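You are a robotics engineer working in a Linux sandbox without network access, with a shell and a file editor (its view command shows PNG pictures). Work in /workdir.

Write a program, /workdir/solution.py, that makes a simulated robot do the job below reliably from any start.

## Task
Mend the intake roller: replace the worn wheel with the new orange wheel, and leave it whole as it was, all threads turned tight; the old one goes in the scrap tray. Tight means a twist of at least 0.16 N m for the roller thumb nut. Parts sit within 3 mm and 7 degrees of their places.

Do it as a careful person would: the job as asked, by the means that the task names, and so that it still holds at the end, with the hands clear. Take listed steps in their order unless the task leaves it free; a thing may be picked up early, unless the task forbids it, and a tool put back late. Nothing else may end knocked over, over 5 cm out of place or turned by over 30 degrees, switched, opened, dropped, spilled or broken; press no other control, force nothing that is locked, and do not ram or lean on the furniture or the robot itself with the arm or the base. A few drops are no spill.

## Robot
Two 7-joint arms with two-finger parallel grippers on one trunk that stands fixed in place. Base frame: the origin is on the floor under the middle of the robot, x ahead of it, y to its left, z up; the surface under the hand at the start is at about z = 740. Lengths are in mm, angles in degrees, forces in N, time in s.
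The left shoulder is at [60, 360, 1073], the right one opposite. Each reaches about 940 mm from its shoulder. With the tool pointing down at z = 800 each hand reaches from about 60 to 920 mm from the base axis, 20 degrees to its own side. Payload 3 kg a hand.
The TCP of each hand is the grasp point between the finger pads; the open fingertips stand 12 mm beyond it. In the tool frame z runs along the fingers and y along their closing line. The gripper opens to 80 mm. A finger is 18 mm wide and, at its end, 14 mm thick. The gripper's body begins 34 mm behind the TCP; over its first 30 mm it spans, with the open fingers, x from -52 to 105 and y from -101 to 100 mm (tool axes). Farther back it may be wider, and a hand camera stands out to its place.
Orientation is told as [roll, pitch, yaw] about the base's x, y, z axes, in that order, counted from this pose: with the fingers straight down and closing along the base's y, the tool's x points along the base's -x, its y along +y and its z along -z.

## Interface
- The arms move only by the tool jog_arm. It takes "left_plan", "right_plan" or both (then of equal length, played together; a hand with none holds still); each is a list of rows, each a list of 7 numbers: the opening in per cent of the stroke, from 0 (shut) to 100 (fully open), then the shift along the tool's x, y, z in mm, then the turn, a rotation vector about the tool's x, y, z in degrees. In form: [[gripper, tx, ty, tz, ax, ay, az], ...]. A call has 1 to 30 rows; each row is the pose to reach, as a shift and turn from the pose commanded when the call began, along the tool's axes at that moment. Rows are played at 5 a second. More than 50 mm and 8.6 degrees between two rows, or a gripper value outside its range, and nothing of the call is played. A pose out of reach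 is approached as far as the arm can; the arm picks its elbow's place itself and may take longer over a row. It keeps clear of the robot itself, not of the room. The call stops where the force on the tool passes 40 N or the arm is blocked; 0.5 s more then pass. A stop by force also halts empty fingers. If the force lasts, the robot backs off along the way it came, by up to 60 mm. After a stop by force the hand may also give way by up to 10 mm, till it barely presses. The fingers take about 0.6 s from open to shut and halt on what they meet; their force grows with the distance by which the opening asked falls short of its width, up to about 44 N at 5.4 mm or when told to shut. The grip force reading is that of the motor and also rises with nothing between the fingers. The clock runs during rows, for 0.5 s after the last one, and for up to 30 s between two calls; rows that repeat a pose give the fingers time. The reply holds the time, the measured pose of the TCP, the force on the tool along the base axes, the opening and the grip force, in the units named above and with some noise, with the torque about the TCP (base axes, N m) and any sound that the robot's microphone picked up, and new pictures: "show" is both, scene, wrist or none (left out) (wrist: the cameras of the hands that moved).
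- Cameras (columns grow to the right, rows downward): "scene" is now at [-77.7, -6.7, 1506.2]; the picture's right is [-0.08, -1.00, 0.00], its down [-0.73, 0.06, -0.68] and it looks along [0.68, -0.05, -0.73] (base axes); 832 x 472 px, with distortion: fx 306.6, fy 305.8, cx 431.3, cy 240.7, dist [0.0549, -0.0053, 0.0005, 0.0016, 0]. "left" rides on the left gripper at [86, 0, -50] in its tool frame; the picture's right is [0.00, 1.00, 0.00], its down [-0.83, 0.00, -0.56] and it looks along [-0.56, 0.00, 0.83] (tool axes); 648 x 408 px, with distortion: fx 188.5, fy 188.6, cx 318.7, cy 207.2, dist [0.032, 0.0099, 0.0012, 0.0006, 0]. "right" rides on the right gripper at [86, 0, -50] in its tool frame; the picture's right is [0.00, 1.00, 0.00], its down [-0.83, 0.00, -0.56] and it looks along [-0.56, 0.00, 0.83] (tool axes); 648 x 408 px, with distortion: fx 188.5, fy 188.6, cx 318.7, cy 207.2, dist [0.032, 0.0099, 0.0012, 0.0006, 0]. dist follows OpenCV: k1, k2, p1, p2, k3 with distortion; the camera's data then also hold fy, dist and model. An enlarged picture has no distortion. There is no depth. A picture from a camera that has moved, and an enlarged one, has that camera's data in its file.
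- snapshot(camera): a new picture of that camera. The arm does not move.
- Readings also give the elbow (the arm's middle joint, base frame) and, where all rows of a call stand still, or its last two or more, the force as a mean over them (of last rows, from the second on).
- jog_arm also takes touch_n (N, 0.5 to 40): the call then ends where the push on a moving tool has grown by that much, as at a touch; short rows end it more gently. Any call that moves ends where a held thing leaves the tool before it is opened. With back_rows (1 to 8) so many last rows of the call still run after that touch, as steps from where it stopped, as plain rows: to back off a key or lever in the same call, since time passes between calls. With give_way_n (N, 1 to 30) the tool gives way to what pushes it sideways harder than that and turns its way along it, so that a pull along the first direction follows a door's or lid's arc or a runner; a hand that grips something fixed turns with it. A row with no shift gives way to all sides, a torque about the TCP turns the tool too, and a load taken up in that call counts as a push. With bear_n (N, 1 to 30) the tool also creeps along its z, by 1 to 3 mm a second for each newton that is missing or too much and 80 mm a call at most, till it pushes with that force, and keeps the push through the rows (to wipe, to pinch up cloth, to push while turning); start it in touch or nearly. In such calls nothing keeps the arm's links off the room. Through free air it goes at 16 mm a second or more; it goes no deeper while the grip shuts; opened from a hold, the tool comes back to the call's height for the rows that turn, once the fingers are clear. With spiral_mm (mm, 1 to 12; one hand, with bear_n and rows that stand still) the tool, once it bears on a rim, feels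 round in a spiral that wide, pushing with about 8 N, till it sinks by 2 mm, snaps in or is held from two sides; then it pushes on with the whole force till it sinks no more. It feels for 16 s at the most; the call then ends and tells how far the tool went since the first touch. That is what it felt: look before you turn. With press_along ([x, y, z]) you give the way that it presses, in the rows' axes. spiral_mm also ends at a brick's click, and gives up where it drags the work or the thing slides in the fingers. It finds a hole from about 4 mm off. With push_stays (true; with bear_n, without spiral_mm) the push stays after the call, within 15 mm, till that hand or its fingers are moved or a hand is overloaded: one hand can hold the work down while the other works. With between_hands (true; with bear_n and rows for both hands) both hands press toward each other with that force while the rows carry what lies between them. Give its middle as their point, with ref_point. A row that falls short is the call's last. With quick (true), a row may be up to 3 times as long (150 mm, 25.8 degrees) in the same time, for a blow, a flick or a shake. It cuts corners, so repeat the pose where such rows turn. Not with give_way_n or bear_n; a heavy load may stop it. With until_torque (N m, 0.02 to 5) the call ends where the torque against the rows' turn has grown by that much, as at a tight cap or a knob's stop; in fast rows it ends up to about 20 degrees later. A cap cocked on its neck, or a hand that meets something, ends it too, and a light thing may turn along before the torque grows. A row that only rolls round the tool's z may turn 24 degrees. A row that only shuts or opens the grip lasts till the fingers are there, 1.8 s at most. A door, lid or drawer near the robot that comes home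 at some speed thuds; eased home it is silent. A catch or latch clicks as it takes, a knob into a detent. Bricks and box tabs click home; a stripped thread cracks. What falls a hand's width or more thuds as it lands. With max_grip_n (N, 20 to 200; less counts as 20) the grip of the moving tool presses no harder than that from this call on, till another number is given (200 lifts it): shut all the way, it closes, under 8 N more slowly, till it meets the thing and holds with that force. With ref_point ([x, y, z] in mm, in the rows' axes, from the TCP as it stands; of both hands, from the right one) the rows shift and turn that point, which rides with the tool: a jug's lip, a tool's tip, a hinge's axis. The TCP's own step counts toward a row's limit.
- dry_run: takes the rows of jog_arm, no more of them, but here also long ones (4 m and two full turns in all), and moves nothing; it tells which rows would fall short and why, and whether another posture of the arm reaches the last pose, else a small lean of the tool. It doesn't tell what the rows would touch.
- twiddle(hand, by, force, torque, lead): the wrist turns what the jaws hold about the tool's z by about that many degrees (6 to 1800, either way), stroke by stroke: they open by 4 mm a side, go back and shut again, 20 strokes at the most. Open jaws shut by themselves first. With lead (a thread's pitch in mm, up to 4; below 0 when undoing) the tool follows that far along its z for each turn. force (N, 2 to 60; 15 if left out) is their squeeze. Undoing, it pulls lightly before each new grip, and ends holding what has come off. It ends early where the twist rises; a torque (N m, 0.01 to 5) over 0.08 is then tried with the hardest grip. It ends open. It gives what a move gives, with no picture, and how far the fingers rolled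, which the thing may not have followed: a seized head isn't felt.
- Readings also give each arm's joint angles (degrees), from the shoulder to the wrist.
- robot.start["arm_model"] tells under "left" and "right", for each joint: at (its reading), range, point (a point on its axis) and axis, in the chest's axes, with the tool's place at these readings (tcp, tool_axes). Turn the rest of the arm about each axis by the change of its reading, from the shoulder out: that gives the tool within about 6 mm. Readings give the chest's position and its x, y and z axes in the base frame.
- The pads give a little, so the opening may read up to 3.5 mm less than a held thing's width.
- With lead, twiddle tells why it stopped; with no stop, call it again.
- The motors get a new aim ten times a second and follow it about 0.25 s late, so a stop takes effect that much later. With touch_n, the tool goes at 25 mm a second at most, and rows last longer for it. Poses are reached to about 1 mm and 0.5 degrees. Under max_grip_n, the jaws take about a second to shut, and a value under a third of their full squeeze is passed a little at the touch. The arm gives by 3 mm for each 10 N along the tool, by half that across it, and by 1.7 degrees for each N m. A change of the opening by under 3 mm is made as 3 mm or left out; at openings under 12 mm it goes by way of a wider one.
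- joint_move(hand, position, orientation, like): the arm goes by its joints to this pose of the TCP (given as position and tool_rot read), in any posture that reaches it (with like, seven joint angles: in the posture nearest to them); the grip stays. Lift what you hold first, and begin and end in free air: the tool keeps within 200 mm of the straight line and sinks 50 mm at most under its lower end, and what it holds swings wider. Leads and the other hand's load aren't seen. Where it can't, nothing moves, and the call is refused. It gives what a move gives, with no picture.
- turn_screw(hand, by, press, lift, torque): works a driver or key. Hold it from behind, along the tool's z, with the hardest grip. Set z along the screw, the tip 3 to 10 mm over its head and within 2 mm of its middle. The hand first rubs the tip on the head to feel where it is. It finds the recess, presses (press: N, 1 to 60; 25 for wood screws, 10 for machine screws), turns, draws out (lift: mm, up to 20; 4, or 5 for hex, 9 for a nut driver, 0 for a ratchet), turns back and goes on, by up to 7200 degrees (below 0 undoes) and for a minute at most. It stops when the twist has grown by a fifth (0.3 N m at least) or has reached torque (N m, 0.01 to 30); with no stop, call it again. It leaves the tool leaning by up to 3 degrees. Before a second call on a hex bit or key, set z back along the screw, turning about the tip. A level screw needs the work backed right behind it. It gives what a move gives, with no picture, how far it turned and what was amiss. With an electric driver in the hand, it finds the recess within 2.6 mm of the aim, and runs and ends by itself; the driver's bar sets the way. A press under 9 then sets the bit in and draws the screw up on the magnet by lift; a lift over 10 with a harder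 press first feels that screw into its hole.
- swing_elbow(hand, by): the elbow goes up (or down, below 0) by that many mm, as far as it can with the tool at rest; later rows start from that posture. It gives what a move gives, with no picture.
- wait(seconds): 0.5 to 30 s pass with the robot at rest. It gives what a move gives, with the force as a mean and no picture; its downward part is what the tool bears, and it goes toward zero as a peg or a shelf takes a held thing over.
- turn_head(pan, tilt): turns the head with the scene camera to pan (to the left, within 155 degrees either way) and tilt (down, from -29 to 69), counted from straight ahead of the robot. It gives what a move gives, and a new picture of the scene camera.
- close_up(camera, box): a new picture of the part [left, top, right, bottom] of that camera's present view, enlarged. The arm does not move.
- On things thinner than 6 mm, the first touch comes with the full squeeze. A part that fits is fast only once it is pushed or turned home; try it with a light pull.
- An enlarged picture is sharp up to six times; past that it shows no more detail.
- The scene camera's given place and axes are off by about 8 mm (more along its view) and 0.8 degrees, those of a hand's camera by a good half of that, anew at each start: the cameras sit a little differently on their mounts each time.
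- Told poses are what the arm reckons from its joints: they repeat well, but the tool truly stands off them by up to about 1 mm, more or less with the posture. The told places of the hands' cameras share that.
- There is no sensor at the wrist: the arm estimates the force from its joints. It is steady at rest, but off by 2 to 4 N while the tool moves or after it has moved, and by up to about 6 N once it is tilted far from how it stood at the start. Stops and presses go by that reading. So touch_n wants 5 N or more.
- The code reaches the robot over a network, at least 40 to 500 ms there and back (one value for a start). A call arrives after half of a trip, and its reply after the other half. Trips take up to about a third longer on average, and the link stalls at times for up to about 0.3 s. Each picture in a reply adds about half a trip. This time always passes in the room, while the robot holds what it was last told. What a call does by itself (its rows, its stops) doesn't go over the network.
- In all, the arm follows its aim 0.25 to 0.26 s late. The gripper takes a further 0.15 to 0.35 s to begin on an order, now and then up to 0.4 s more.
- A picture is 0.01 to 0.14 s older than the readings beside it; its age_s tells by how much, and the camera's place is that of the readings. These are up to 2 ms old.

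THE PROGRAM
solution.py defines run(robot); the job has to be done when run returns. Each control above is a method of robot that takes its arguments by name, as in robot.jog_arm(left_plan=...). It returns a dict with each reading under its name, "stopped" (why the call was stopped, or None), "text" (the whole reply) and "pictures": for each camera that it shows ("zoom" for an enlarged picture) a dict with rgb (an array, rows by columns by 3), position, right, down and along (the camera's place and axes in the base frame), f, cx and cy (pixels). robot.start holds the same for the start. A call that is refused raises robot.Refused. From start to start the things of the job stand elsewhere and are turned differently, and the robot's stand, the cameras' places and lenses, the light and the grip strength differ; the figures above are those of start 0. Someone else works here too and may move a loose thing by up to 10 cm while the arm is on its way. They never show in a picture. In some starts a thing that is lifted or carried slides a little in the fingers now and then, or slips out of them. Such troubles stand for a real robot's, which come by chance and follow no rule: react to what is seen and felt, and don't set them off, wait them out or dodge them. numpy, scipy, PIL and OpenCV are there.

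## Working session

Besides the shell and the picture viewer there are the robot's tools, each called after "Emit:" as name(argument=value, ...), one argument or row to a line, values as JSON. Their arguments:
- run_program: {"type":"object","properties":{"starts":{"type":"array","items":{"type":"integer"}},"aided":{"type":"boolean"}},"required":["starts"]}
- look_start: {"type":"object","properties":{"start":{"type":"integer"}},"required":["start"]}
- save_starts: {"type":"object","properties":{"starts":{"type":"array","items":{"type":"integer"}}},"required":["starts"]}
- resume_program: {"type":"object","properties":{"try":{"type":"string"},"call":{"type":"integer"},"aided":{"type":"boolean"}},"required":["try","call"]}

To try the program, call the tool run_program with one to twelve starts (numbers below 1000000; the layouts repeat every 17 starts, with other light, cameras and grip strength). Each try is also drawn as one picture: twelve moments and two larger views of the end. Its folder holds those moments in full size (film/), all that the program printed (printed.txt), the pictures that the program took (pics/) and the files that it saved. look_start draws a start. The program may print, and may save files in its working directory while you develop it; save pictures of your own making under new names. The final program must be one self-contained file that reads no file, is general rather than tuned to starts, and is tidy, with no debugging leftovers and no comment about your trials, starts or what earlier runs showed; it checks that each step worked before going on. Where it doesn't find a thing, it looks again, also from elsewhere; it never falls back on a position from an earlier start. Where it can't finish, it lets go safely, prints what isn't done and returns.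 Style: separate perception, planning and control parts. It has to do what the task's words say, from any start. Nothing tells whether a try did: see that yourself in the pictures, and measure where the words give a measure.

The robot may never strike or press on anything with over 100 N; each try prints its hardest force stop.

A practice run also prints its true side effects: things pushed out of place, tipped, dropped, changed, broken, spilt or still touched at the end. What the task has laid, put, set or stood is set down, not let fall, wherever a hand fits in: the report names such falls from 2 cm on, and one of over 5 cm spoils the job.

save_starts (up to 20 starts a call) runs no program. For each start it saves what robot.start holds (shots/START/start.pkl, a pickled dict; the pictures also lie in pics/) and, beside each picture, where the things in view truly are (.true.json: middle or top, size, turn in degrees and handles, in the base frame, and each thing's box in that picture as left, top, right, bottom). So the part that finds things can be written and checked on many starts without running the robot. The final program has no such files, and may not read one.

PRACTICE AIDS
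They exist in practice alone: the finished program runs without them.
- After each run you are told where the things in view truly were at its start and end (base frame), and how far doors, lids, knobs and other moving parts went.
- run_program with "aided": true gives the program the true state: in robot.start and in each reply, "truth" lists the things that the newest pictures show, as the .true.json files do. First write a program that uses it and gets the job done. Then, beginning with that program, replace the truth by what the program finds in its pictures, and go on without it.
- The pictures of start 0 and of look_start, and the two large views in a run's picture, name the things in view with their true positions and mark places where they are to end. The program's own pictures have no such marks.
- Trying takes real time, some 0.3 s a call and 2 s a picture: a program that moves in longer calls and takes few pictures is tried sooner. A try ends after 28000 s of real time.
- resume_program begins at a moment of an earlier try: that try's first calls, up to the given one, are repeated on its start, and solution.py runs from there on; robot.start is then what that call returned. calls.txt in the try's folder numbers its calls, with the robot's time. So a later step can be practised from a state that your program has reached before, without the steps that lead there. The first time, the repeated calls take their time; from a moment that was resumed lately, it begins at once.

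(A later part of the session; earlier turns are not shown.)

```bash
cd /workdir; sed -n 280,308p src/p6_job.py; cat src/p4_plan.py
```

```text
            self.bench.note(part, Frame(part.frame.origin + way[-1][:3] - way[0][:3], part.frame.axes), part.look)
        arm.rise()

    def get_clear(self):
        """After a step went wrong: leaves the hand empty and over the bench."""
        arm, part = self.arm, self.held
        arm.pose = arm.measured()
        if part is not None and arm.holds and part not in self.bench.stack:
            arm.rise()
            self.check_hold()
            self.set_down()
        elif part is not None:
            self.bench.forget(part)
            part.frame, part.fell = self.let_go(20.0), True
        elif arm.opening < arm.width - 2.0:
            arm.open(arm.width + 20.0)
        if arm.pose[4] > 60.0:
            arm.move(backed_off(arm.pose, 70.0))
        arm.rise()


# ---------------------------------------------------------------- the job

STROKE_TURN = 288.0
NUT_TWIST = 0.3         # N m
NUT_LEAD_IN = 11.0      # the nut meets the stud this far over its seat
TRIES = 7




# ---------------------------------------------------------------- planning: the record of the bench

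CRUISE = 255.0      # height of the TCP over the bench at which a held part clears the shaft
CLUTTER_TOP = 48.0  # bounds for what is not part of the job: small things, and leaflets that lean back
LEAFLET_TOP, LEAFLET_SLOPE = 275.0, 2.2
WORK_REACH = 480.0  # how far from the roller things are looked for


@dataclass(eq=False)
class Thing:
    kind: Kind
    seat: float = 0.0       # the height of its underside over the bench when it is home on the shaft
    level: float = 0.0      # the same height as it is now, while it is on the shaft
    yaw: float = 0.0        # how it was turned there
    frame: Frame = None     # its last known place off the shaft
    look: Look = None       # which way up it rests
    fell: bool = False      # then `look` is in doubt till it is examined

    def __post_init__(self):
        self.level, self.look = self.seat, self.kind.upright

    @property
    def lies(self):
        return self.look is self.kind.lying

    def bore_frame(self):
        """The frame of the part itself, with z along its bore even if it lies."""
        if not self.lies:
            return self.frame
        return Frame(self.frame.place(np.array([-self.kind.height, 0.0, self.look.height]) / 2), self.frame.axes[:, [1, 2, 0]])


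class Bench:
    """What stands where, as far as it has been seen. `foot` is on the bench's top under the shaft."""
    CELL, REACH = 5.0, 600.0

    def __init__(self, stack):
        self.stack, self.loose = list(stack), []
        self.centre_on(np.array([650.0, 0.0, BENCH_HEIGHT]))

    def centre_on(self, foot):
        self.foot, self.grid = foot, level_grid(foot, self.REACH, self.CELL)
        self.bare, self.once_bare, self.overlooked, self.tall, self.table = np.zeros((5, *self.grid.shape[:2]), bool)

    def add_view(self, bare):
        """Whatever hides the wood up to the end of sight may be tall. Behind the roller, so may all that joins it sideways."""
        self.bare |= bare
        self.once_bare |= bare
        labels, _ = ndimage.label(ndimage.binary_opening(self.bare))
        wood = labels == np.bincount(labels[labels > 0], minlength=1).argmax()
        offset = self.grid - self.foot
        distance = np.linalg.norm(offset, axis=-1)
        sector = (np.degrees(np.arctan2(offset[..., 1], offset[..., 0])) % 360 // 3).astype(int)
        sight = np.array(ndimage.maximum(distance * wood, sector, np.arange(120)))
        self.table = self.grid[..., 0] > np.percentile(self.grid[wood][:, 0], 0.5)
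        hiding = ndimage.binary_opening(self.table & (distance > np.maximum(sight[sector], 120.0)), iterations=4)
        self.tall = ndimage.binary_propagation(hiding, np.ones((1, 3)), hiding | ~wood & (offset[..., 0] > 100.0))

    def refresh(self, bare, visible):
        self.bare[visible] = bare[visible]
        self.once_bare |= self.bare

    def block(self, place):
        self.bare &= level_distance(self.grid, place) > 20.0

    def overlook(self, place):
        """Takes the clutter round a place to be flat. Returns whether that is new."""
        known = self.look_up(self.overlooked, place)
        self.overlooked |= level_distance(self.grid, place) < 130.0
        return not known

    def note(self, thing, frame, look):
        """Records where a thing rests on the bench."""
        self.forget(thing)
        thing.frame, thing.look = frame, look
        self.loose.append(thing)

    def forget(self, thing):
        """The thing is no longer where it was."""
        if thing in self.stack:
            self.stack.remove(thing)
        if thing in self.loose:
            self.loose.remove(thing)
            self.bare |= self.footprint(thing)

    def mount(self, part, level):
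        self.forget(part)
        part.level, part.look, part.fell = level, part.kind.upright, False
        self.stack.append(part)

    def footprint(self, thing):
        """The cells where a thing may hide the wood."""
        return self.distance_to(thing, self.grid) < 0.8 * thing.look.height + 8.0

    def distance_to(self, thing, points):
        """Level distance from the edge of a loose thing; below zero inside the tray."""
        if thing.kind is TRAY:
            beyond = np.abs((points - thing.frame.origin) @ thing.frame.axes)[..., :2] - TRAY.radius
            return np.linalg.norm(beyond.clip(0), axis=-1) + beyond.max(-1).clip(None, 0)
        return (level_distance(points, thing.frame.origin) - thing.look.radius).clip(0)

    def gap_to(self, thing, points):
        """The same, but to the tray's wall from either side."""
        return (np.abs(self.distance_to(thing, points) + TRAY_WALL / 2) - TRAY_WALL / 2).clip(0)

    def in_tray(self, places):
        return np.any([self.distance_to(thing, places) < -8.0 for thing in self.loose if thing.kind is TRAY], 0)

    def support(self, kind, place):
        """The height of what a thing rests on at a place."""
        return self.foot[2] + TRAY_FLOOR * (kind is not TRAY and self.in_tray(place))

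    def behind_roller(self, eye, points):
        """Which points the roller hides from a camera."""
        hidden = np.zeros(points.shape[:-1], bool)
        for radius, height in ((58.0, 30.0), (28.0, 90.0), (28.0, 125.0), (28.0, 165.0), (18.0, 210.0)):
            share = (eye[2] - self.foot[2] - height) / (eye[2] - points[..., 2:])
            hidden |= level_distance(eye + share * (points - eye), self.foot) < radius
        return hidden

    def may_be(self, thing, places):
        """Where a thing could rest, going by what else is known."""
        free = self.look_up(self.table & ~ndimage.binary_erosion(self.tall, iterations=4), places)
        for other in self.loose:
            if other is not thing and TRAY not in (thing.kind, other.kind):
                free &= self.distance_to(other, places) > 5.0
        return free & (level_distance(places, self.foot) < WORK_REACH)

    def was_free(self, places):
        """Where no foreign thing stood: on bench that was seen bare, and in the tray."""
        return self.look_up(ndimage.binary_dilation(ndimage.binary_opening(self.once_bare), iterations=2), places) | self.in_tray(places)

    def clutter(self):
        known = ndimage.binary_closing(self.bare) | (level_distance(self.grid, self.foot) < 90.0)
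        for thing in self.loose:
            known |= self.footprint(thing)
        return self.table & ~known

    def distance_map(self, cells):
        if not cells.any():
            return np.full(cells.shape, np.inf)
        return np.maximum(ndimage.distance_transform_edt(~cells) - 0.5, 0) * self.CELL

    def look_up(self, chart, points):
        index = np.rint((points - self.grid[0, 0])[..., :2] / self.CELL).astype(int).clip(0, len(chart) - 1)
        return chart[index[..., 0], index[..., 1]]

    def obstacles(self, ignore=None):
        """A function that gives the gap between balls and the surroundings, with or without the roller."""
        from_tall, from_clutter = self.distance_map(self.tall), self.distance_map(self.clutter() & ~self.overlooked)
        roller = [(55.0, 8.0), (32.0, 32.0), (25.4, 92.5), (10.5, 117.2), (7.3, HEX_TOP), (4.0, STUD_TOP)]
        roller += [(part.kind.radius, part.level + part.kind.height) for part in self.stack]

        def gaps(centres, radii, with_roller):
            height = centres[..., 2] - self.foot[2]
            leaning_back = (height[..., None] - CLUTTER_TOP).clip(0) / LEAFLET_SLOPE * direction(0.0)
            prisms = [(self.look_up(from_tall, centres - leaning_back), LEAFLET_TOP),
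                      (self.look_up(from_clutter, centres), CLUTTER_TOP)]
            prisms += [(self.gap_to(thing, centres), thing.look.height) for thing in self.loose if thing is not ignore]
            from_axis = np.where(with_roller[:, None], level_distance(centres, self.foot), np.inf)
            prisms += [((from_axis - radius).clip(0), top) for radius, top in roller]
            nearest = np.min([np.hypot(level, (height - top).clip(0)) for level, top in prisms], 0)
            return (nearest - radii).min(-1)
        return gaps

    def room(self, part, places):
        """How much bare bench a part would have round it at these places."""
        room = np.minimum(self.look_up(self.distance_map(self.clutter() | ~self.table), places),
                          level_distance(places, self.foot) - 55.0)
        for other in self.loose:
            if other is not part:
                room = np.minimum(room, self.gap_to(other, places))
        return room - part.kind.radius

    def parking_places(self, part):
        """Bare places for a part, with costs. The first are near the roller and leave room to get at the other things."""
        places = self.grid[::6, ::6].reshape(-1, 3)
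        radius, from_roller = part.kind.radius, level_distance(places, self.foot)
        from_edge = self.look_up(self.distance_map(~self.table), places)
        from_clutter = self.look_up(self.distance_map(self.clutter() | ~self.table), places) - radius
        cost = from_roller + 0.3 * (places[:, 0] - self.foot[0]) + 3 * (60.0 - from_clutter).clip(0) + (150.0 - from_edge).clip(0)
        for other in self.loose:
            cost += 3 * ((70.0 if other.kind is ORANGE_WHEEL else 45.0) + radius - self.distance_to(other, places)).clip(0)
        if part.frame is not None:
            cost += 100.0 * (level_distance(places, part.frame.origin) < 40.0)
        usable = np.flatnonzero((self.room(part, places) > 22.0) & ~self.in_tray(places) & (from_roller > 115.0) & (from_roller < 380.0))
        best = usable[np.argsort(cost[usable])]
        return places[best], cost[best]

    def cruising(self, pose):
        """The pose lifted to where it clears the roller."""
        return at_height(pose, np.maximum(pose[..., 2], self.foot[2] + CRUISE))

    def route(self, start, goal, linkage):
        """Up, across and down; without the rise where the two poses are close."""
        start, goal = np.broadcast_arrays(start, goal)
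        close = ((level_distance(start, goal) < 30.0) & (np.abs(start - goal)[..., 3:].max(-1) < 16.0))[..., None]
        over_start = np.where(close, start, self.cruising(start))
        over_goal = np.where(close, at_height(goal, np.maximum(start, goal)[..., 2]), self.cruising(goal))
        return [over_start, *linkage.detour(over_start, over_goal), over_goal, goal]


# ---------------------------------------------------------------- planning: grips and ways

FINGERTIP = 12.0    # how far it stands beyond the TCP
TIP_CLEARANCE = 1.7
HOVER = 45.0        # the last look at a part is taken from this far over the grip


def grip_pose(foot, heading, tilt):
    """Holds a part that stands at `foot` with the lowest corner of the pads; the fingertips just clear the bench."""
    heading, tilt = np.asarray(heading, float), np.asarray(tilt, float)
    lean = np.radians(np.abs(tilt))
    height = FINGERTIP * np.cos(lean) + 9.0 * np.sin(lean) + TIP_CLEARANCE
    corner = np.sign(tilt) * np.interp(np.abs(tilt), [0, 15, 45], [0.0, -3.0, 1.0])
    return pose_at(foot + height[..., None] * UP - corner[..., None] * direction(heading), heading, tilt)


def hover_pose(grip):
    """Over the grip and set back, so that the camera looks down more steeply."""
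    return shifted(grip, HOVER * UP - 12.0 * direction(grip[..., 3]))


def resting_pose(kind, hold, place, heading, tilt):
    """Where the hand is when the part that it holds touches down at a place."""
    poses = pose_at(np.zeros(3), heading, tilt)
    axes = tool_axes(poses)
    middle, upright = axes @ hold.place(UP * kind.height / 2), np.abs(axes[..., 2, :] @ hold.axes[:, 2]).clip(0, 1)
    below = kind.radius * np.sqrt(1 - upright ** 2) + kind.height / 2 * upright
    return shifted(poses, place + below[..., None] * UP - middle)


def resting_tilt(hold):
    """How the hand best leans to leave the held part standing; lying, if it can't come near enough to that."""
    across, _, along = hold.axes[:, 2]
    standing, lying = wrap(np.degrees(np.arctan2(across, -along)) + np.array([0.0, 90.0]) - 12.0, 180.0) + 12.0
    return float(np.clip(standing if -52.0 < standing < 77.0 else lying, -20.0, 45.0))


def backed_off(pose, by):
    return shifted(pose, -by * tool_axes(pose)[..., 2])


def first(plans):
    return next((plan for plan in plans if plan is not None), None)


def approach_opening(kind):
    return 2 * kind.radius + 20.0


class Linkage:
    """An arm's kinematics, for many postures at once."""
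    LEVER = 200.0       # mm that weigh as much as a radian
    STRAIGHT_ELBOW = 29.0
    WRIST = 207.0       # behind the TCP
    EASY_STRETCH = 750.0
    # Balls: the share of the way from the wrist to the elbow, the offset along the wrist's axis, the radius.
    FOREARM = np.array([(0.0, 0, 62), (0.25, 0, 56), (0.5, 0, 56), (0.0, 75, 55), (0.2, 85, 40), (0.4, 85, 40)])

    def __init__(self, model, chest_position, chest_axes):
        chest = Frame(np.array(chest_position, float), np.array(chest_axes, float).T)
        self.rest, self.limits = np.array(model["at"], float), np.array(model["range"], float)
        self.limits[3, 0] = max(self.limits[3, 0], self.STRAIGHT_ELBOW)
        self.points, self.ways = chest.place(np.array(model["point"])), np.array(model["axis"]) @ chest.axes.T
        self.tool = chest.carrying(Frame(np.array(model["tcp"], float), np.array(model["tool_axes"], float).T))
        self.shoulder, self.side = self.points[0], np.sign(self.points[0, 1])

    def forward(self, joints):
        """The TCP, the tool's axes, the middles of the forearm's balls and the Jacobian."""
        turn, shift = np.tile(np.eye(3), (len(joints), 1, 1)), np.zeros((len(joints), 3))
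        points, ways = [], []
        for point, way, angle in zip(self.points, self.ways, (joints - self.rest).T):
            points.append(turn @ point + shift)
            ways.append(turn @ way)
            turn = turn @ Rotation.from_rotvec(angle[:, None] * way, degrees=True).as_matrix()
            shift = points[-1] - turn @ point
        forearm = [points[4] + share * (points[3] - points[4]) - self.side * offset * ways[5] for share, offset, _ in self.FOREARM]
        points, ways, tcp = np.stack(points, 1), np.stack(ways, 1), turn @ self.tool.origin + shift
        jacobian = np.concatenate([np.cross(ways, tcp[:, None] - points), self.LEVER * ways], -1).transpose(0, 2, 1)
        return tcp, turn @ self.tool.axes, np.stack(forearm, 1), jacobian

    def follow(self, joints, poses):
        """Steps to nearby poses with the least joint motion, as the arm does. Also tells by how much it fell short."""
        goal = tool_axes(poses)
        for _ in range(3):
            tcp, axes, forearm, jacobian = self.forward(joints)
            turn = Rotation.from_matrix(goal @ axes.transpose(0, 2, 1)).as_rotvec()
            error = np.concatenate([poses[:, :3] - tcp, self.LEVER * turn], 1)
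            square = jacobian @ jacobian.transpose(0, 2, 1)
            step = np.degrees(jacobian.transpose(0, 2, 1) @ np.linalg.solve(square + 25 * np.eye(6), error[..., None]))
            joints = joints + step[..., 0].clip(-15, 15)
        return joints, forearm, np.linalg.norm(error, axis=1)

    def detour(self, start, goal):
        """Poses that bend a way toward the shoulder where turning the hand would stretch the arm too far."""
        poses = np.linspace(start, goal, 6)
        wrists = backed_off(poses, self.WRIST)[..., :3] - self.shoulder
        stretch = np.linalg.norm(wrists, axis=-1)
        excess = (stretch - np.maximum(stretch[[0, -1]].max(0), self.EASY_STRETCH)).clip(0)
        return list(shifted(poses, -excess[..., None] * unit(at_height(wrists, 0.0)))[1:-1]) if excess.any() else []

    def margin(self, joints):
        return np.minimum(joints - self.limits[:, 0], self.limits[:, 1] - joints).min(1)

    def agility(self, joints):
        return np.linalg.svd(self.forward(joints)[3], compute_uv=False)[:, -1]


class Planner:
    """Chooses an arm's poses by rehearsing many ways of doing a thing. A plan is None where there is no way."""

    def __init__(self, arm, bench):
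        self.arm, self.bench = arm, bench

    def headings(self, step, reach=330.0):
        return self.arm.pose[3] + step * np.arange(-(reach // step), reach // step + 1)

    def windings(self, heading, period=360.0, reach=360.0):
        """The headings within reach of the present one that equal a given one, up to whole periods."""
        return self.headings(period, reach) + wrap(heading - self.arm.pose[3], period)

    def rehearse(self, stops, opening, ignore=None):
        """A cost for each way of visiting the stops in turn; infinite where the arm can't or would touch something."""
        count, linkage, floor = len(stops[0]), self.arm.linkage, self.bench.foot[2]
        gaps = self.bench.obstacles(ignore)
        fingers, *others = hand_balls(opening, linkage.side)
        balls = np.concatenate([fingers, *others])

        def clearance(poses, forearm):
            centres = np.concatenate([poses[:, None, :3] + balls[:, :3] @ tool_axes(poses).transpose(0, 2, 1), forearm], 1)
            radii = np.append(balls[:, 3], linkage.FOREARM[:forearm.shape[1], 2])
            over_bench = 2.0 * ((centres[..., 2] - radii)[:, len(fingers):].min(1) - floor)
            leaving = (level_distance(poses, self.arm.pose) < 1.0) & (poses[:, 2] > self.arm.pose[2])
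            return np.minimum(gaps(centres, radii, level_distance(poses, self.bench.foot) > 6.0) + 30.0 * leaving, over_bench)

        joints, here = np.tile(self.arm.joints, (count, 1)), np.tile(self.arm.pose, (count, 1))
        alive, travel = np.flatnonzero(clearance(stops[0], np.zeros((count, 0, 3))) > 2.0), np.zeros(count)
        gap, margin, agility = np.full((3, count), np.inf)
        least_margin = min(5.0, linkage.margin(joints[:1])[0] - 1.0)
        for stop in stops:
            for corner in self.bench.route(here, stop, linkage):
                for poses in steps_between(here, corner, 45.0, 12.0) if np.any(here != corner) else []:
                    if not len(alive):
                        return np.full(count, np.inf)
                    moved, forearm, short = linkage.follow(joints[alive], poses[alive])
                    gap[alive] = np.minimum(gap[alive], clearance(poses[alive], forearm))
                    margin[alive] = np.minimum(margin[alive], np.where(short < 3.0, linkage.margin(moved), -np.inf))
                    travel[alive] += np.abs(moved - joints[alive]).max(1)
                    joints[alive] = moved
                    alive = alive[(gap[alive] > 2.0) & (margin[alive] > least_margin)]
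                here = corner
            agility = np.minimum(agility, linkage.agility(joints))
        cost = np.full(count, np.inf)
        cost[alive] = (8 * (20.0 - gap).clip(0) + 3 * (25.0 - margin).clip(0) + 3 * (60.0 - agility).clip(0) + 0.15 * travel)[alive]
        return cost

    def choose(self, stops, opening, ignore=None, bias=0.0):
        """The first stop of the best of the ways."""
        way = self.choose_way(stops, opening, ignore, bias)
        return way and way[0]

    def choose_way(self, stops, opening, ignore=None, bias=0.0):
        stops = np.broadcast_arrays(*stops)
        bias = np.broadcast_to(bias, stops[0].shape[:-1]).ravel()
        if not len(bias):
            return None
        stops = [stop.reshape(-1, 6) for stop in stops]
        cost = self.rehearse(stops, opening, ignore) + bias
        return [stop[cost.argmin()] for stop in stops] if np.isfinite(cost.min()) else None

    def viewpoint(self, point, heading=None, tilt=45.0, height=CRUISE):
        """A pose over a point, as near to the wished heading as the arm allows."""
        headings = self.headings(10.0)
        poses = pose_at(at_height(point, self.bench.foot[2] + height), headings, tilt)
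        return self.choose([poses], self.arm.STROKE, bias=0.0 if heading is None else 4.0 * np.abs(wrap(headings - heading)))

    def lookout(self, point, heading=None):
        """A leaning pose that looks at a point of the bench from above or, if that is out of reach, from nearer by."""
        toward = unit(at_height(self.arm.linkage.shoulder - point, 0.0))
        return first(self.viewpoint(point + back * toward, heading) for back in (0.0, 90.0, 180.0))

    def standing_by(self):
        return self.viewpoint(self.arm.linkage.shoulder + [270.0, 120.0 * self.arm.linkage.side, 0.0], None, 0.0, 460.0)

    def on_shaft(self, kind, level, heading):
        return grip_pose(self.bench.foot + level * UP, heading, kind.tilt)

    def at_shaft(self, part):
        """The grip on the top part of the stack."""
        return self.choose([self.on_shaft(part.kind, part.level, self.headings(10.0))], approach_opening(part.kind))

    def for_strokes(self, level, turn):
        """A grip on the nut from which the wrist has room for a stroke; positive turns undo it."""
        grips = self.on_shaft(NUT, level, self.headings(6.0, 360.0))
        return self.choose([grips, shifted(grips, turn=turn)], approach_opening(NUT))

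    def sixths(self, part):
        """Turns that keep a bore in line with the shaft, and a cost for those that leave a wheel's windows elsewhere."""
        sixths = np.arange(-3, 4)
        return 60.0 * sixths, 100.0 * (sixths % 2) * (part.look.period == 120)

    def fitting(self, part):
        """A grip on the bench from which the arm can bring the part's bore in line with the shaft."""
        if part.kind is NUT:
            return self.taking(part, (0.0,))
        headings, (turns, bias) = self.headings(10.0, 250.0)[:, None], self.sixths(part)
        seated = self.on_shaft(part.kind, part.seat, headings + wrap(part.yaw - part.frame.yaw, 120.0) + turns)
        return self.choose([grip_pose(part.frame.origin, headings, part.kind.tilt), seated], approach_opening(part.kind), part, bias)

    def seating(self, part, hold):
        """The grip at which the held part would be home on the shaft."""
        turns, bias = self.sixths(part)
        turn = wrap(part.yaw - Frame.of_tool(self.arm.pose).carrying(hold).yaw, 120.0)
        return self.choose([self.on_shaft(part.kind, part.seat, self.arm.pose[3] + turn + turns)], approach_opening(part.kind), bias=bias)

    def taking(self, part, tilts):
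        """Any grip on a part on the bench, with one of the earlier tilts if it can be. A lying part is taken along its bore."""
        headings = self.windings(part.frame.yaw, 180.0) if part.lies else self.headings(10.0, 270.0)
        foot = part.frame.origin + part.lies * max(0.0, part.look.height / 2 - 15.0) * UP
        grips = grip_pose(foot, headings[:, None], np.array(tilts))
        head_first = (part.look.period == 360) * np.abs(wrap(headings[:, None] - part.frame.yaw))
        return self.choose([grips], approach_opening(part.kind), part, (60.0 if part.lies else 10.0) * np.arange(len(tilts)) + 0.4 * head_first)

    def parking(self, part, hold):
        """Where to set down the held part."""
        (places, cost), tilt = self.bench.parking_places(part), resting_tilt(hold)
        headings = self.headings(20.0, 100.0) if tilt > 10 else self.headings(45.0, 270.0)
        poses = resting_pose(part.kind, hold, places[:, None], headings, tilt)
        return first(self.choose([poses[some]], approach_opening(part.kind), bias=0.5 * cost[some, None])
                     for some in (slice(60), slice(60, None)))

    def scrapping(self, hold, tray):
        """Where a held wheel meets the tray's floor. A more upright hand clears the rim; the wheel then slants a little."""
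        offsets = level_grid(np.zeros(3), 14.0, 14.0).reshape(-1, 3)
        places, tilts = tray.frame.place(offsets + TRAY_FLOOR * UP), np.array([28.0, 18.0, 9.0, 0.0])
        poses = resting_pose(WORN_WHEEL, hold, places[:, None, None], self.headings(10.0, 200.0)[:, None], tilts)
        bias = 3.0 * (28.0 - tilts) + 3.0 * np.linalg.norm(offsets, axis=1)[:, None, None]
        return self.choose([poses], 2 * WORN_WHEEL.radius + 8.0, bias=bias)

    def hooking(self, part, count=24):
        """The best poses in which the corner of an open finger dips into a part's bore."""
        slants = pose_at(np.zeros(3), self.headings(10.0)[:, None, None], np.array([-32.0, -20.0, 20.0, 32.0, 44.0])[:, None],
                         np.array([-44.0, -32.0, -20.0, 20.0, 32.0, 44.0])).reshape(-1, 6)
        corners = np.sign(slants[:, [4, 5, 5]]) * [-9.0, self.arm.STROKE / 2 + 14.0, 0.0] + FINGERTIP * UP
        hooks = shifted(slants, part.frame.place(part.look.height * UP) - (tool_axes(slants) @ corners[..., None])[..., 0])
        cost = self.rehearse([hooks], self.arm.STROKE, part) - 3.0 * np.abs(slants[:, 4:]).min(1)
        return hooks[np.argsort(cost)[:min(count, np.isfinite(cost).sum())]]

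    def dragging(self, part):
        """Poses through which a finger slides a part to where it can be taken, or at least nearer."""
        start, shares = part.frame.origin, np.linspace(0.0, 1.0, 5)
        slides = level_grid(np.zeros(3), 100.0, 20.0).reshape(-1, 3)
        room = self.bench.room(part, start + shares[:, None, None] * slides)
        slides = slides[(room.min(0) >= min(4.0, room[0, 0] - 1.0)) & slides.any(1)]
        hooks = self.hooking(part)
        if not len(hooks) or not len(slides):
            return None
        grips = grip_pose(start + slides[:, None, None], self.headings(15.0)[:, None], np.array([15.0, 30.0, 45.0]))
        ease = self.rehearse([grips.reshape(-1, 6)], approach_opening(part.kind), part).reshape(len(slides), -1).min(1)
        bias = ease.clip(0, 500.0) + 0.5 * level_distance(start + slides, self.arm.linkage.shoulder)
        return self.choose_way([shifted(hooks[:, None], share * slides) for share in shares], self.arm.STROKE, part, bias)

    def offering(self, bank):
        """A level hand in front of the robot whose fingers point at the other arm."""
        places = np.array([(x, 0.0, self.bench.foot[2] + 400.0) for x in (350.0, 420.0, 490.0)])
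        return self.choose([pose_at(places[:, None], self.windings(-90.0 * self.arm.linkage.side), 90.0, bank)], self.arm.STROKE)

    def receiving(self, kind, offer):
        """The grip, from the far side and across the other hand's, on a part that is offered in an upright grip."""
        place = backed_off(offer, kind.height - 2 * (FINGERTIP + TIP_CLEARANCE))[:3]
        grips = pose_at(place, self.windings(offer[3] + 180.0), 90.0, offer[5])
        return self.choose([grips], approach_opening(kind))
```

```bash
cd /workdir; ls runs/030_start42; cat runs/030_start42/printed.txt | tail -20; awk -F'[][]' '$2>=195 && $2<=285' runs/030_start42/log.txt | grep -v 'share 0\.[0-4]\| plan ' | cut -c1-200 | head -90
```

```text
calls.txt
film
film.png
fits.pkl
log.txt
moves.txt
pics
printed.txt
solution.py
start.pkl
state0.pkl
state118.pkl
state133.pkl
state135.pkl
state166.pkl
state181.pkl
state196.pkl
state26.pkl
state270.pkl
state294.pkl
state30.pkl
state319.pkl
state343.pkl
state375.pkl
state395.pkl
state40.pkl
state469.pkl
The roller is mended and the worn wheel is in the scrap tray.
[196] t=357.0    identify spacer 0 [553.8 -67.8 740.8] yaw -30.3 lean 0.0 share 1.00 err [-1.2  0.2  1.3] tilt 0
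[196] t=357.0 STEP scrap worn wheel
[199] t=361.0    identify scrap tray 0 [644.4   3.6 739. ] yaw 11.7 lean 0.0 share 0.97 err [-0.6 -1.4  8.5] tilt None
[206] t=373.1    felt False [-0.6  0.2  0.4]
[209] t=378.8    see_in_hand worn wheel 0 [ 703.9 -129.6  977.2] yaw -89.9 lean 0.3 share 0.96 err [-1.   0.4 -1.5] tilt 0
[209] t=378.8    hold shift 1.7 lean 0.6 raw [-0.7  0.3  2.3]
[212] t=387.7 NOTE DROP worn wheel [-59.1 134.1 138.9]
[212] t=387.7 TROUBLE the part slipped out of the hand play <- move <- travel <- lower <- scrap
[225] t=415.0    level worn wheel None
[228] t=419.6    identify worn wheel 0 [641.1   6.9 742.9] yaw 20.2 lean 0.0 share 1.00 err [-0.9 -0.1 -0.7] tilt 0
[228] t=419.6    identify worn wheel 1 [641.1   6.9 743.1] yaw 78.4 lean 0.0 share 0.78 err [-0.9 -0.1 -0.6] tilt 0
[230] t=425.4    identify worn wheel 0 [640.8   7.8 743.4] yaw 20.3 lean 0.0 share 1.00 err [-1.2  0.8 -0.2] tilt 0
[230] t=425.4    identify worn wheel 1 [640.8   7.7 743.5] yaw 87.8 lean 0.0 share 0.78 err [-1.2  0.7 -0.1] tilt 0
[233] t=430.3    identify scrap tray 0 [644.5   4.5 739. ] yaw 11.7 lean 0.0 share 0.97 err [-0.5  0.5  8.5] tilt None
[236] t=433.2    identify worn wheel 0 [640.9   6.7 742.8] yaw 20.2 lean 0.0 share 1.00 err [-1.1 -0.3 -0.8] tilt 0
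[239] t=436.6    identify worn wheel 0 [641.    6.9 742.9] yaw 20.2 lean 0.0 share 1.00 err [-1.  -0.1 -0.8] tilt 0
[239] t=436.6 NOTE shift right worn wheel
[239] t=436.6    pick right worn wheel [643.6   5.  761.1 326.9  15.    0. ]
[241] t=442.1    identify worn wheel 0 [640.2   7.  743.6] yaw 20.2 lean 0.0 share 1.00 err [-1.8  0.  -0.1] tilt 0
[243] t=446.5    felt False [-1.2  0.5 -0.6]
[247] t=459.1    felt True [-1.5 -0.3  7.6]
[250] t=462.1    identify worn wheel 0 [ 732.  -250.5  739.5] yaw -59.6 lean 0.0 share 0.97 err [-0.   1.5 -0.1] tilt 0
[253] t=470.6    identify worn wheel 0 [ 732.8 -252.   738.8] yaw -59.5 lean 0.0 share 0.93 err [ 0.8 -0.  -0.8] tilt 0
[253] t=470.6    pick right worn wheel [ 733.1 -252.8  758.   117.    45.     0. ]
[255] t=475.1    identify worn wheel 0 [ 731.7 -252.1  739.1] yaw -59.5 lean 0.0 share 0.96 err [-0.3 -0.1 -0.5] tilt 0
[257] t=479.6    felt False [-0.   0.2  0.2]
[260] t=485.2    see_in_hand worn wheel 0 [ 730.9 -252.3  977.4] yaw -59.5 lean 0.5 share 0.92 err [-0.1 -0.3 -1.2] tilt 0
[260] t=485.2    hold shift 0.2 lean 0.6 raw [-1.9  0.3  0.9]
[262] t=493.3    felt True [2.1 0.7 3.4]
[267] t=499.7    identify scrap tray 0 [643.6   5.3 739.2] yaw 12.0 lean 0.0 share 1.00 err [0.6 0.3 8.7] tilt None
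[270] t=502.5    identify worn wheel 0 [646.5   4.8 743.2] yaw -28.3 lean 0.0 share 1.00 err [ 0.5 -0.2 -0.5] tilt 0
[270] t=502.5 STEP put_on orange wheel
[273] t=507.0    identify orange wheel 0 [ 841.  -120.6  738.8] yaw 39.2 lean 0.0 share 1.00 err [-0.  -0.6 -0.8] tilt 0
[273] t=507.0    pick right orange wheel [ 840.9 -121.5  758.    86.8   45.     0. ]
[275] t=511.4    identify orange wheel 0 [ 840.  -120.5  739.1] yaw 39.1 lean 0.0 share 1.00 err [-1.  -0.5 -0.5] tilt 0
[277] t=515.9    felt False [-1.2  0.   0.9]
[283] t=525.6    see_in_hand orange wheel 0 [ 703.6 -129.8  976.6] yaw 30.1 lean 0.6 share 0.95 err [-0.5 -0.8 -1. ] tilt 0
[283] t=525.6    hold shift 0.8 lean 0.5 raw [-1.8  0.3  2.1]
```

```bash
cd /workdir; awk -F'[][]' '$2>=180 && $2<=330' runs/030_start18/log.txt | grep -v 'share 0\.[0-4]\| plan ' | cut -c1-170 | head -70; ls runs/030_start18/*.pkl | tr '\n' ' '
```

```text
[180] t=280.9    felt False [-0.2 -0.  -0.3]
[183] t=286.2    see_in_hand worn wheel 0 [504.9  68.2 977.5] yaw -90.1 lean 0.3 share 0.96 err [-0.2 -1.8 -1.1] tilt 0
[183] t=286.2    hold shift 0.8 lean 0.6 raw [-1.  -0.6  1. ]
[186] t=295.6 NOTE DROP worn wheel [-16.6  99.2 255.1]
[186] t=295.6 TROUBLE the part slipped out of the hand play <- move <- travel <- lower <- scrap
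[197] t=312.5    level worn wheel None
[233] t=346.8    identify worn wheel 2 [679.9 174.7 739.3] yaw 87.5 lean 0.0 share 0.78 err [ 0.9 -1.3 -0.3] tilt 90
[240] t=362.3    identify scrap tray 0 [484.7 197.2 737.6] yaw 25.0 lean 0.0 share 0.96 err [-1.3 -0.8  7.1] tilt None
[243] t=363.8    identify worn wheel 2 [677.7 174.7 739.3] yaw 87.3 lean 0.0 share 0.55 err [-1.3 -1.3 -0.3] tilt 90
[258] t=381.2    identify worn wheel 2 [678.9 174.9 738.4] yaw 87.6 lean 0.0 share 0.54 err [-0.1 -1.1 -1.2] tilt 90
[258] t=381.2 NOTE drag left worn wheel
[260] t=400.2    felt True [ 0.6 -0.4  7. ]
runs/030_start18/fits.pkl runs/030_start18/start.pkl runs/030_start18/state0.pkl runs/030_start18/state108.pkl runs/030_start18/state123.pkl runs/030_start18/state125.pkl runs/030_start18/state140.pkl runs/030_start18/state155.pkl runs/030_start18/state170.pkl runs/030_start18/state32.pkl runs/030_start18/state36.pkl runs/030_start18/state39.pkl runs/030_start18/state904.pkl 
```

View /workdir/runs/030_start18/film.png

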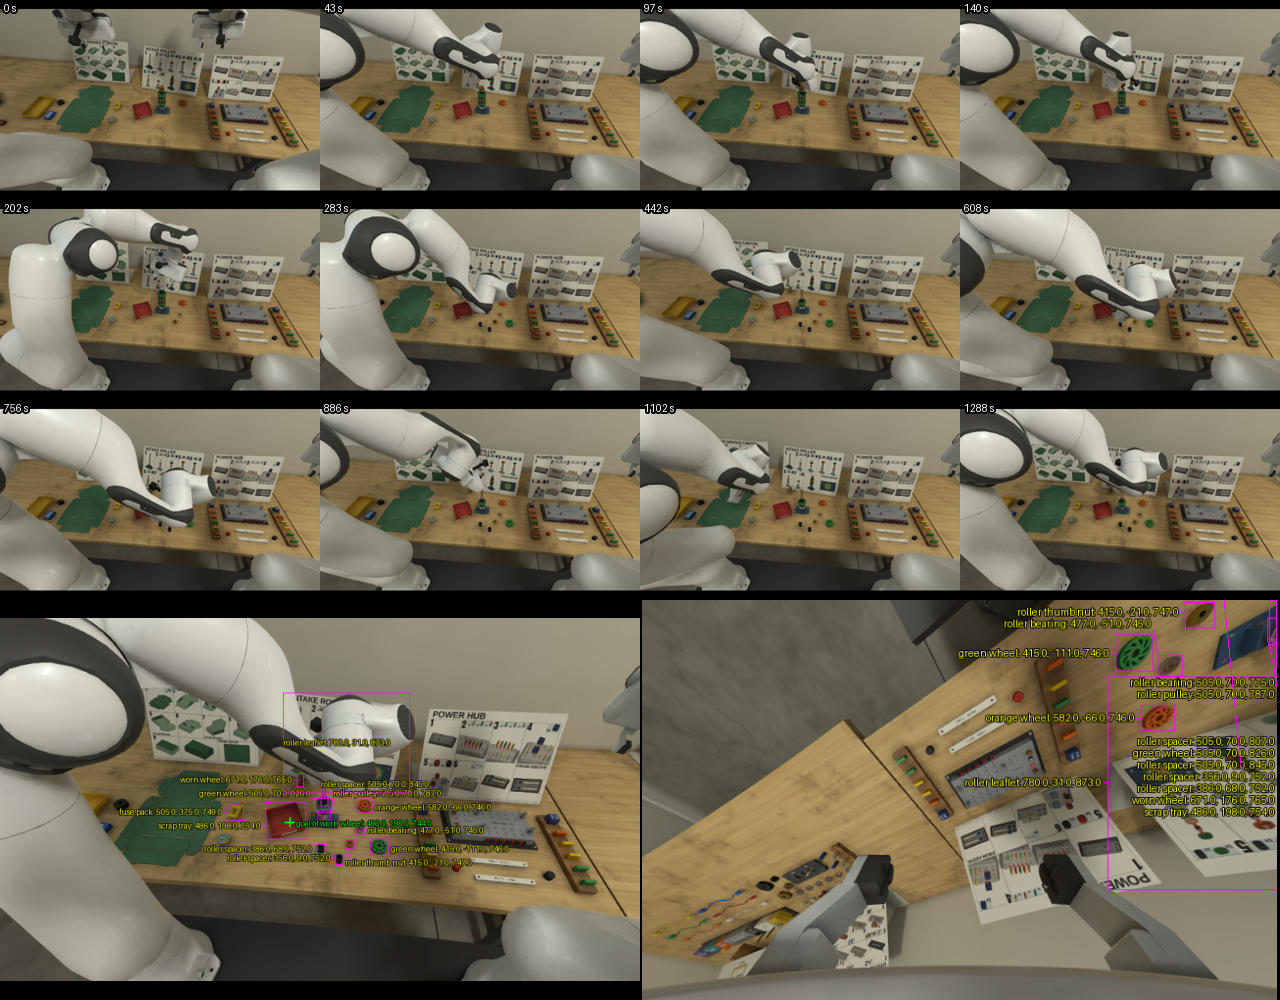

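```bash
cd /workdir; cat dev/common.py; cat dev/off.py; awk -F'[][]' '$2>=225 && $2<=300' runs/030_start18/log.txt | cut -c1-170 | grep 'worn wheel 2\|plan\|NOTE\|felt' | head -50
```

```text
import pickle,glob,sys,time
for f in ('p0_head','p1_geometry','p2_parts','p3a_view','p3b_fit','p3c_find'):
    try: exec(compile(open(f'/workdir/src/{f}.py').read(),f,'exec'))
    except FileNotFoundError: pass
np.set_printoptions(precision=2,suppress=True,linewidth=170)
from PIL import Image,ImageDraw
def recs(pat='runs/014_*/rec.pkl'):
    return {int(f.split('start')[1].split('/')[0]):pickle.load(open(f,'rb')) for f in sorted(glob.glob(pat))}
def tr(r,name):
    for src in [r['start']]+list(r['shots'].values()):
        for t in src.get('truth') or []:
            if t['name']==name: return t
def sheet(ims,cols,path='view/m.png'):
    ims=[Image.fromarray(np.clip(i,0,255).astype(np.uint8)) if isinstance(i,np.ndarray) else i for i in ims]
    w=max(i.width for i in ims);h=max(i.height for i in ims)
    M=Image.new('RGB',(w*cols,h*((len(ims)+cols-1)//cols)))
    for k,i in enumerate(ims): M.paste(i,(k%cols*w,k//cols*h))
    M.save(path)
def drawfit(v,outline,frame,size=300,rad=None,label=''):
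    p=v.project(frame.place(outline[:,0])); c=p.mean(0); r=np.abs(p-c).max()*1.3 if rad is None else rad/v.pixel_size(frame.origin)
    k=size/2/r; M=np.array([[k,0,size/2-k*c[0]],[0,k,size/2-k*c[1]]])
    im=cv2.warpAffine(255*(np.clip(v.rgb,0,255)/255)**0.7,M,(size,size),flags=cv2.INTER_CUBIC).clip(0,255).astype(np.uint8)
    for q in (p-c)*k+size/2: cv2.circle(im,(int(q[0]*8),int(q[1]*8)),6,(0,255,255),-1,cv2.LINE_AA,3)
    cv2.putText(im,label,(2,12),0,0.42,(255,255,0),1,cv2.LINE_AA); return im
def fits_of(folder):
    F=pickle.load(open(folder+'/fits.pkl','rb'))
    zooms=sorted(glob.glob(folder+'/pics/*zoom*.png'))
    return F,zooms
def load_fits(pat,pred=lambda f:True):
    out=[]
    for folder in sorted(glob.glob(pat)):
        try: F,z=fits_of(folder)
        except Exception: continue
        for f in F:
            if pred(f):
                f['v']=View(rgb=np.asarray(Image.open(z[f['zoom']]).convert('RGB'),np.float32),**f['view']); f['folder']=folder; f['frame']=Frame(*f['fit'][:2]); f['K']=KINDS[f['kind']]; f['L']=f['K'].looks[f['look']]; out.append(f)
    return out
def show(fs,cols=4,size=330,rad=None): sheet([drawfit(f['v'],f['L'].outline(f['frame'],f['v'].position),f['frame'],size,rad,label=f"{f['folder'][5:]} {f['n']} {f['fit'][2]:.2f}") for f in fs],cols)
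KINDS={k.name:k for k in (GREEN_WHEEL,ORANGE_WHEEL,WORN_WHEEL,SPACER,BEARING,NUT,SHAFT_END,TRAY)}
def pic_of(folder,call):
    """the picture taken by a call"""
    calls=[l.split() for l in open(folder+'/calls.txt') if l[0].isdigit()]
    idx=[int(c[0]) for c in calls if c[3] in('snapshot','close_up','turn_head')]
    ps=sorted(glob.glob(folder+'/pics/*.png'),key=lambda p:int(p.split('/')[-1].split('_')[0])); ps=ps[len(ps)-len(idx):]
    return ps[idx.index(call)]
import pickle,glob,sys,time,os
os.chdir('/workdir')
for f in sorted(glob.glob('src/p*.py'))+['dev/restore.py']: exec(compile(open(f).read(),f,'exec'))
np.set_printoptions(precision=1,suppress=True,linewidth=170)
class Fake:
    Refused=KeyError
    def __init__(s,folder): s.start=pickle.load(open(folder+'/start.pkl','rb'))
def moment(folder,state,call=None):
    m=restore(Fake(folder),folder,state); arm_at(m,folder,call or state); return m
def draw_bench(m,extra=(),path='view/m.png',k=4):
    b=m.bench; im=np.zeros((*b.grid.shape[:2],3),np.uint8); im[b.table]=(120,60,60); im[b.tall]=(60,0,0); im[b.table&~b.clutter()]=(150,150,120); im[b.bare]=(210,200,160)
    im=cv2.resize(im[::-1,::-1],None,fx=k,fy=k,interpolation=cv2.INTER_NEAREST)
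    px=lambda p:tuple(int(v) for v in ((b.REACH-(p-b.foot)[[1,0]])/b.CELL+0.5)*k)
    cv2.circle(im,px(b.foot),int(55/5*k),(0,0,255),1)
    for t in b.loose: cv2.circle(im,px(t.frame.origin),int(t.look.radius/5*k),(255,0,0),2)
    for p in extra: cv2.circle(im,px(p[:3]),2,(0,128,0),-1)
    cv2.imwrite(path,im[...,::-1])
def why(h,stops,opening,ignore=None):
    """per candidate: min gap, min margin(joint), max short, final joints"""
    P=h.planner; stops=[s.reshape(-1,6) for s in np.broadcast_arrays(*stops)]; n=len(stops[0]); L=h.arm.linkage; gaps=P.bench.obstacles(ignore)
    balls=np.concatenate(hand_balls(opening,L.side)); radii=np.concatenate([balls[:,3],L.FOREARM[:,2]])
    J=np.tile(h.arm.joints,(n,1)); here=np.tile(h.arm.pose,(n,1)); gap=np.full(n,999.); mar=np.full((n,7),999.); sh=np.zeros(n)
    for stop in stops:
        for c in P.bench.route(here,stop,L):
            for poses in steps_between(here,c,45.,12.):
                J,fa,s=L.follow(J,poses); cen=np.concatenate([poses[:,None,:3]+balls[:,:3]@tool_axes(poses).transpose(0,2,1),fa],1)
                gap=np.minimum(gap,gaps(cen,radii,level_distance(poses,P.bench.foot)>6)); sh=np.maximum(sh,s)
                mar=np.minimum(mar,np.minimum(J-L.limits[:,0],L.limits[:,1]-J))
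            here=c
    cost=P.rehearse(stops,opening,ignore)
    for i in range(n): print(stops[-1][i].round(0),f'gap {gap[i]:.0f} margin {mar[i].min():.0f}(j{mar[i].argmin()+1}) short {sh[i]:.0f} agil {L.agility(J[i:i+1])[0]:.0f} cost {cost[i]:.0f}',J[i].round(0))
def verbose():
    f=Planner.rehearse
    def g(self,stops,*a,**k):
        t=time.time(); c=f(self,stops,*a,**k); print('   ',np.isfinite(c).sum(),len(c),c.min().round(0),f'{time.time()-t:.1f}s'); return c
    Planner.rehearse=g
import json
from PIL import Image
def view_of(path):
    d=json.load(open(path[:-4]+'.json')); d['rgb']=np.asarray(Image.open(path).convert('RGB')); return View.of(d)
[225] t=340.5    identify worn wheel 2 [425.9 -51.1 741.8] yaw -27.1 lean 0.0 share 0.20 err [-253.1 -227.1    2.2] tilt 90
[226] t=340.5    identify worn wheel 2 [719.5 486.5 740.2] yaw 38.6 lean 0.0 share 0.19 err [ 40.5 310.5   0.6] tilt 90
[227] t=340.5    identify worn wheel 2 [ 636.5 -142.2  740.1] yaw -27.7 lean 0.0 share 0.12 err [ -42.5 -318.2    0.5] tilt 90
[230] t=346.8    identify worn wheel 2 [ 290.6 -101.7  740.6] yaw 9.0 lean 0.0 share 0.14 err [-388.4 -277.7    1. ] tilt 90
[231] t=346.8    identify worn wheel 2 [868.9 323.4 740.1] yaw -83.4 lean 0.0 share 0.12 err [189.9 147.4   0.5] tilt 90
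[232] t=346.8    identify worn wheel 2 [ 494.5 -167.6  739.9] yaw -19.4 lean 0.0 share 0.11 err [-184.5 -343.6    0.3] tilt 90
[233] t=346.8    identify worn wheel 2 [679.9 174.7 739.3] yaw 87.5 lean 0.0 share 0.78 err [ 0.9 -1.3 -0.3] tilt 90
[235] t=355.9    identify worn wheel 2 [679.8 174.4 739.3] yaw 87.3 lean 0.0 share 0.49 err [ 0.8 -1.6 -0.3] tilt 90
[237] t=358.7    identify worn wheel 2 [678.6 174.5 740.2] yaw 87.5 lean 0.0 share 0.33 err [-0.4 -1.5  0.6] tilt 90
[243] t=363.8    identify worn wheel 2 [677.7 174.7 739.3] yaw 87.3 lean 0.0 share 0.55 err [-1.3 -1.3 -0.3] tilt 90
[246] t=367.3    identify worn wheel 2 [678.7 174.9 739.9] yaw 87.5 lean 0.0 share 0.21 err [-0.3 -1.1  0.3] tilt 90
[247] t=367.3    identify worn wheel 2 [669.9  19.5 740.7] yaw -11.9 lean 0.0 share 0.25 err [  -9.1 -156.5    1.1] tilt 90
[248] t=367.3    identify worn wheel 2 [580.7   7.7 740.9] yaw 16.0 lean 0.0 share 0.09 err [ -98.3 -168.3    1.3] tilt 90
[249] t=367.3    identify worn wheel 2 [422.7 149.9 740.6] yaw 16.6 lean 0.0 share 0.12 err [-256.3  -26.1    1. ] tilt 90
[252] t=374.5    identify worn wheel 2 [672.8 169.  739.7] yaw 73.5 lean 0.0 share 0.07 err [-6.2 -7.   0.1] tilt 90
[253] t=374.5    identify worn wheel 2 [595.2  80.4 740.5] yaw -24.0 lean 0.0 share 0.00 err [-83.8 -95.6   0.9] tilt 90
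[254] t=374.5    identify worn wheel 2 [532.6 147.3 740.8] yaw -63.1 lean 0.0 share 0.19 err [-146.4  -28.7    1.2] tilt 90
[255] t=374.5    identify worn wheel 2 [822.9 279.4 740.2] yaw 69.9 lean 0.0 share 0.10 err [143.9 103.4   0.6] tilt 90
[258] t=381.2    identify worn wheel 2 [678.9 174.9 738.4] yaw 87.6 lean 0.0 share 0.54 err [-0.1 -1.1 -1.2] tilt 90
[258] t=381.2    plan left taking 0/25 inf
[258] t=381.2    plan right taking 0/25 inf
[258] t=381.2    plan left hooking 137/2010 15.3
[258] t=381.2    plan left dragging 723/8100 7.8
[258] t=381.2    plan left dragging 875/1440 15.6
[258] t=381.2 NOTE drag left worn wheel
[260] t=400.2    felt True [ 0.6 -0.4  7. ]
[265] t=408.5    identify worn wheel 2 [569.1 226.  740.5] yaw 24.0 lean 0.0 share 0.00 err [-101.9   50.     0.9] tilt 90
[266] t=408.5    identify worn wheel 2 [463.8 257.3 740.7] yaw -64.8 lean 0.0 share 0.26 err [-207.2   81.3    1.1] tilt 90
[267] t=408.5    identify worn wheel 2 [565.  113.4 740.8] yaw 89.8 lean 0.0 share 0.12 err [-106.   -62.6    1.2] tilt 90
[268] t=408.5    identify worn wheel 2 [672.2 114.2 741. ] yaw -10.1 lean 0.0 share 0.21 err [  1.2 -61.8   1.4] tilt 90
[271] t=415.1    identify worn wheel 2 [586.4 233.  740.4] yaw -60.1 lean 0.0 share 0.01 err [-84.6  57.    0.8] tilt 90
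[272] t=415.1    identify worn wheel 2 [522.7 134.6 740.4] yaw -63.4 lean 0.0 share 0.23 err [-148.3  -41.4    0.8] tilt 90
[273] t=415.1    identify worn wheel 2 [557.8 358.8 740.5] yaw 31.4 lean 0.0 share 0.10 err [-113.2  182.8    0.9] tilt 90
[274] t=415.1    identify worn wheel 2 [465.6 401.9 740.5] yaw -0.0 lean 0.0 share 0.09 err [-205.4  225.9    0.9] tilt 90
[277] t=422.2    identify worn wheel 2 [568.7 226.8 740.8] yaw -64.8 lean 0.0 share 0.10 err [-102.3   50.8    1.2] tilt 90
[278] t=422.2    identify worn wheel 2 [563.  198.9 740.5] yaw -1.1 lean 0.0 share 0.10 err [-108.    22.9    0.9] tilt 90
[279] t=422.2    identify worn wheel 2 [634.7 175.7 740.3] yaw 63.9 lean 0.0 share 0.06 err [-36.3  -0.3   0.7] tilt 90
[280] t=422.2    identify worn wheel 2 [416.1 233.9 740.5] yaw -44.6 lean 0.0 share 0.12 err [-254.9   57.9    0.9] tilt 90
[283] t=429.0    identify worn wheel 2 [580.3 225.2 740.5] yaw -68.0 lean 0.0 share 0.00 err [-90.7  49.2   0.9] tilt 90
[284] t=429.0    identify worn wheel 2 [523.6 147.5 740.6] yaw -63.7 lean 0.0 share 0.36 err [-147.4  -28.5    1. ] tilt 90
[285] t=429.0    identify worn wheel 2 [551.5 -14.5 740.4] yaw -34.5 lean 0.0 share 0.12 err [-119.5 -190.5    0.8] tilt 90
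[286] t=429.0    identify worn wheel 2 [344.9 120.3 740.5] yaw 32.0 lean 0.0 share 0.00 err [-326.1  -55.7    0.9] tilt 90
[289] t=435.2    identify worn wheel 2 [568.3 227.6 740.5] yaw 0.0 lean 0.0 share 0.00 err [-102.7   51.6    0.9] tilt 90
[290] t=435.2    identify worn wheel 2 [530.1 145.8 740.6] yaw -69.0 lean 0.0 share 0.21 err [-140.9  -30.2    1. ] tilt 90
[291] t=435.2    identify worn wheel 2 [403.  100.9 741.3] yaw -45.3 lean 0.0 share 0.04 err [-268.   -75.1    1.7] tilt 90
[292] t=435.2    identify worn wheel 2 [498.3 -24.3 740.2] yaw -45.4 lean 0.0 share 0.15 err [-172.7 -200.3    0.6] tilt 90
[295] t=442.1    identify worn wheel 2 [576.3 230.8 740.5] yaw -72.0 lean 0.0 share 0.00 err [-94.7  54.8   0.9] tilt 90
[296] t=442.1    identify worn wheel 2 [554.4 205.6 740.1] yaw 9.8 lean 0.0 share 0.20 err [-116.6   29.6    0.5] tilt 90
[297] t=442.1    identify worn wheel 2 [687.4 223.1 740.5] yaw -20.0 lean 0.0 share 0.00 err [16.4 47.1  0.9] tilt 90
[298] t=442.1    identify worn wheel 2 [530.1 140.5 740.7] yaw -76.0 lean 0.0 share 0.19 err [-140.9  -35.5    1.1] tilt 90
```

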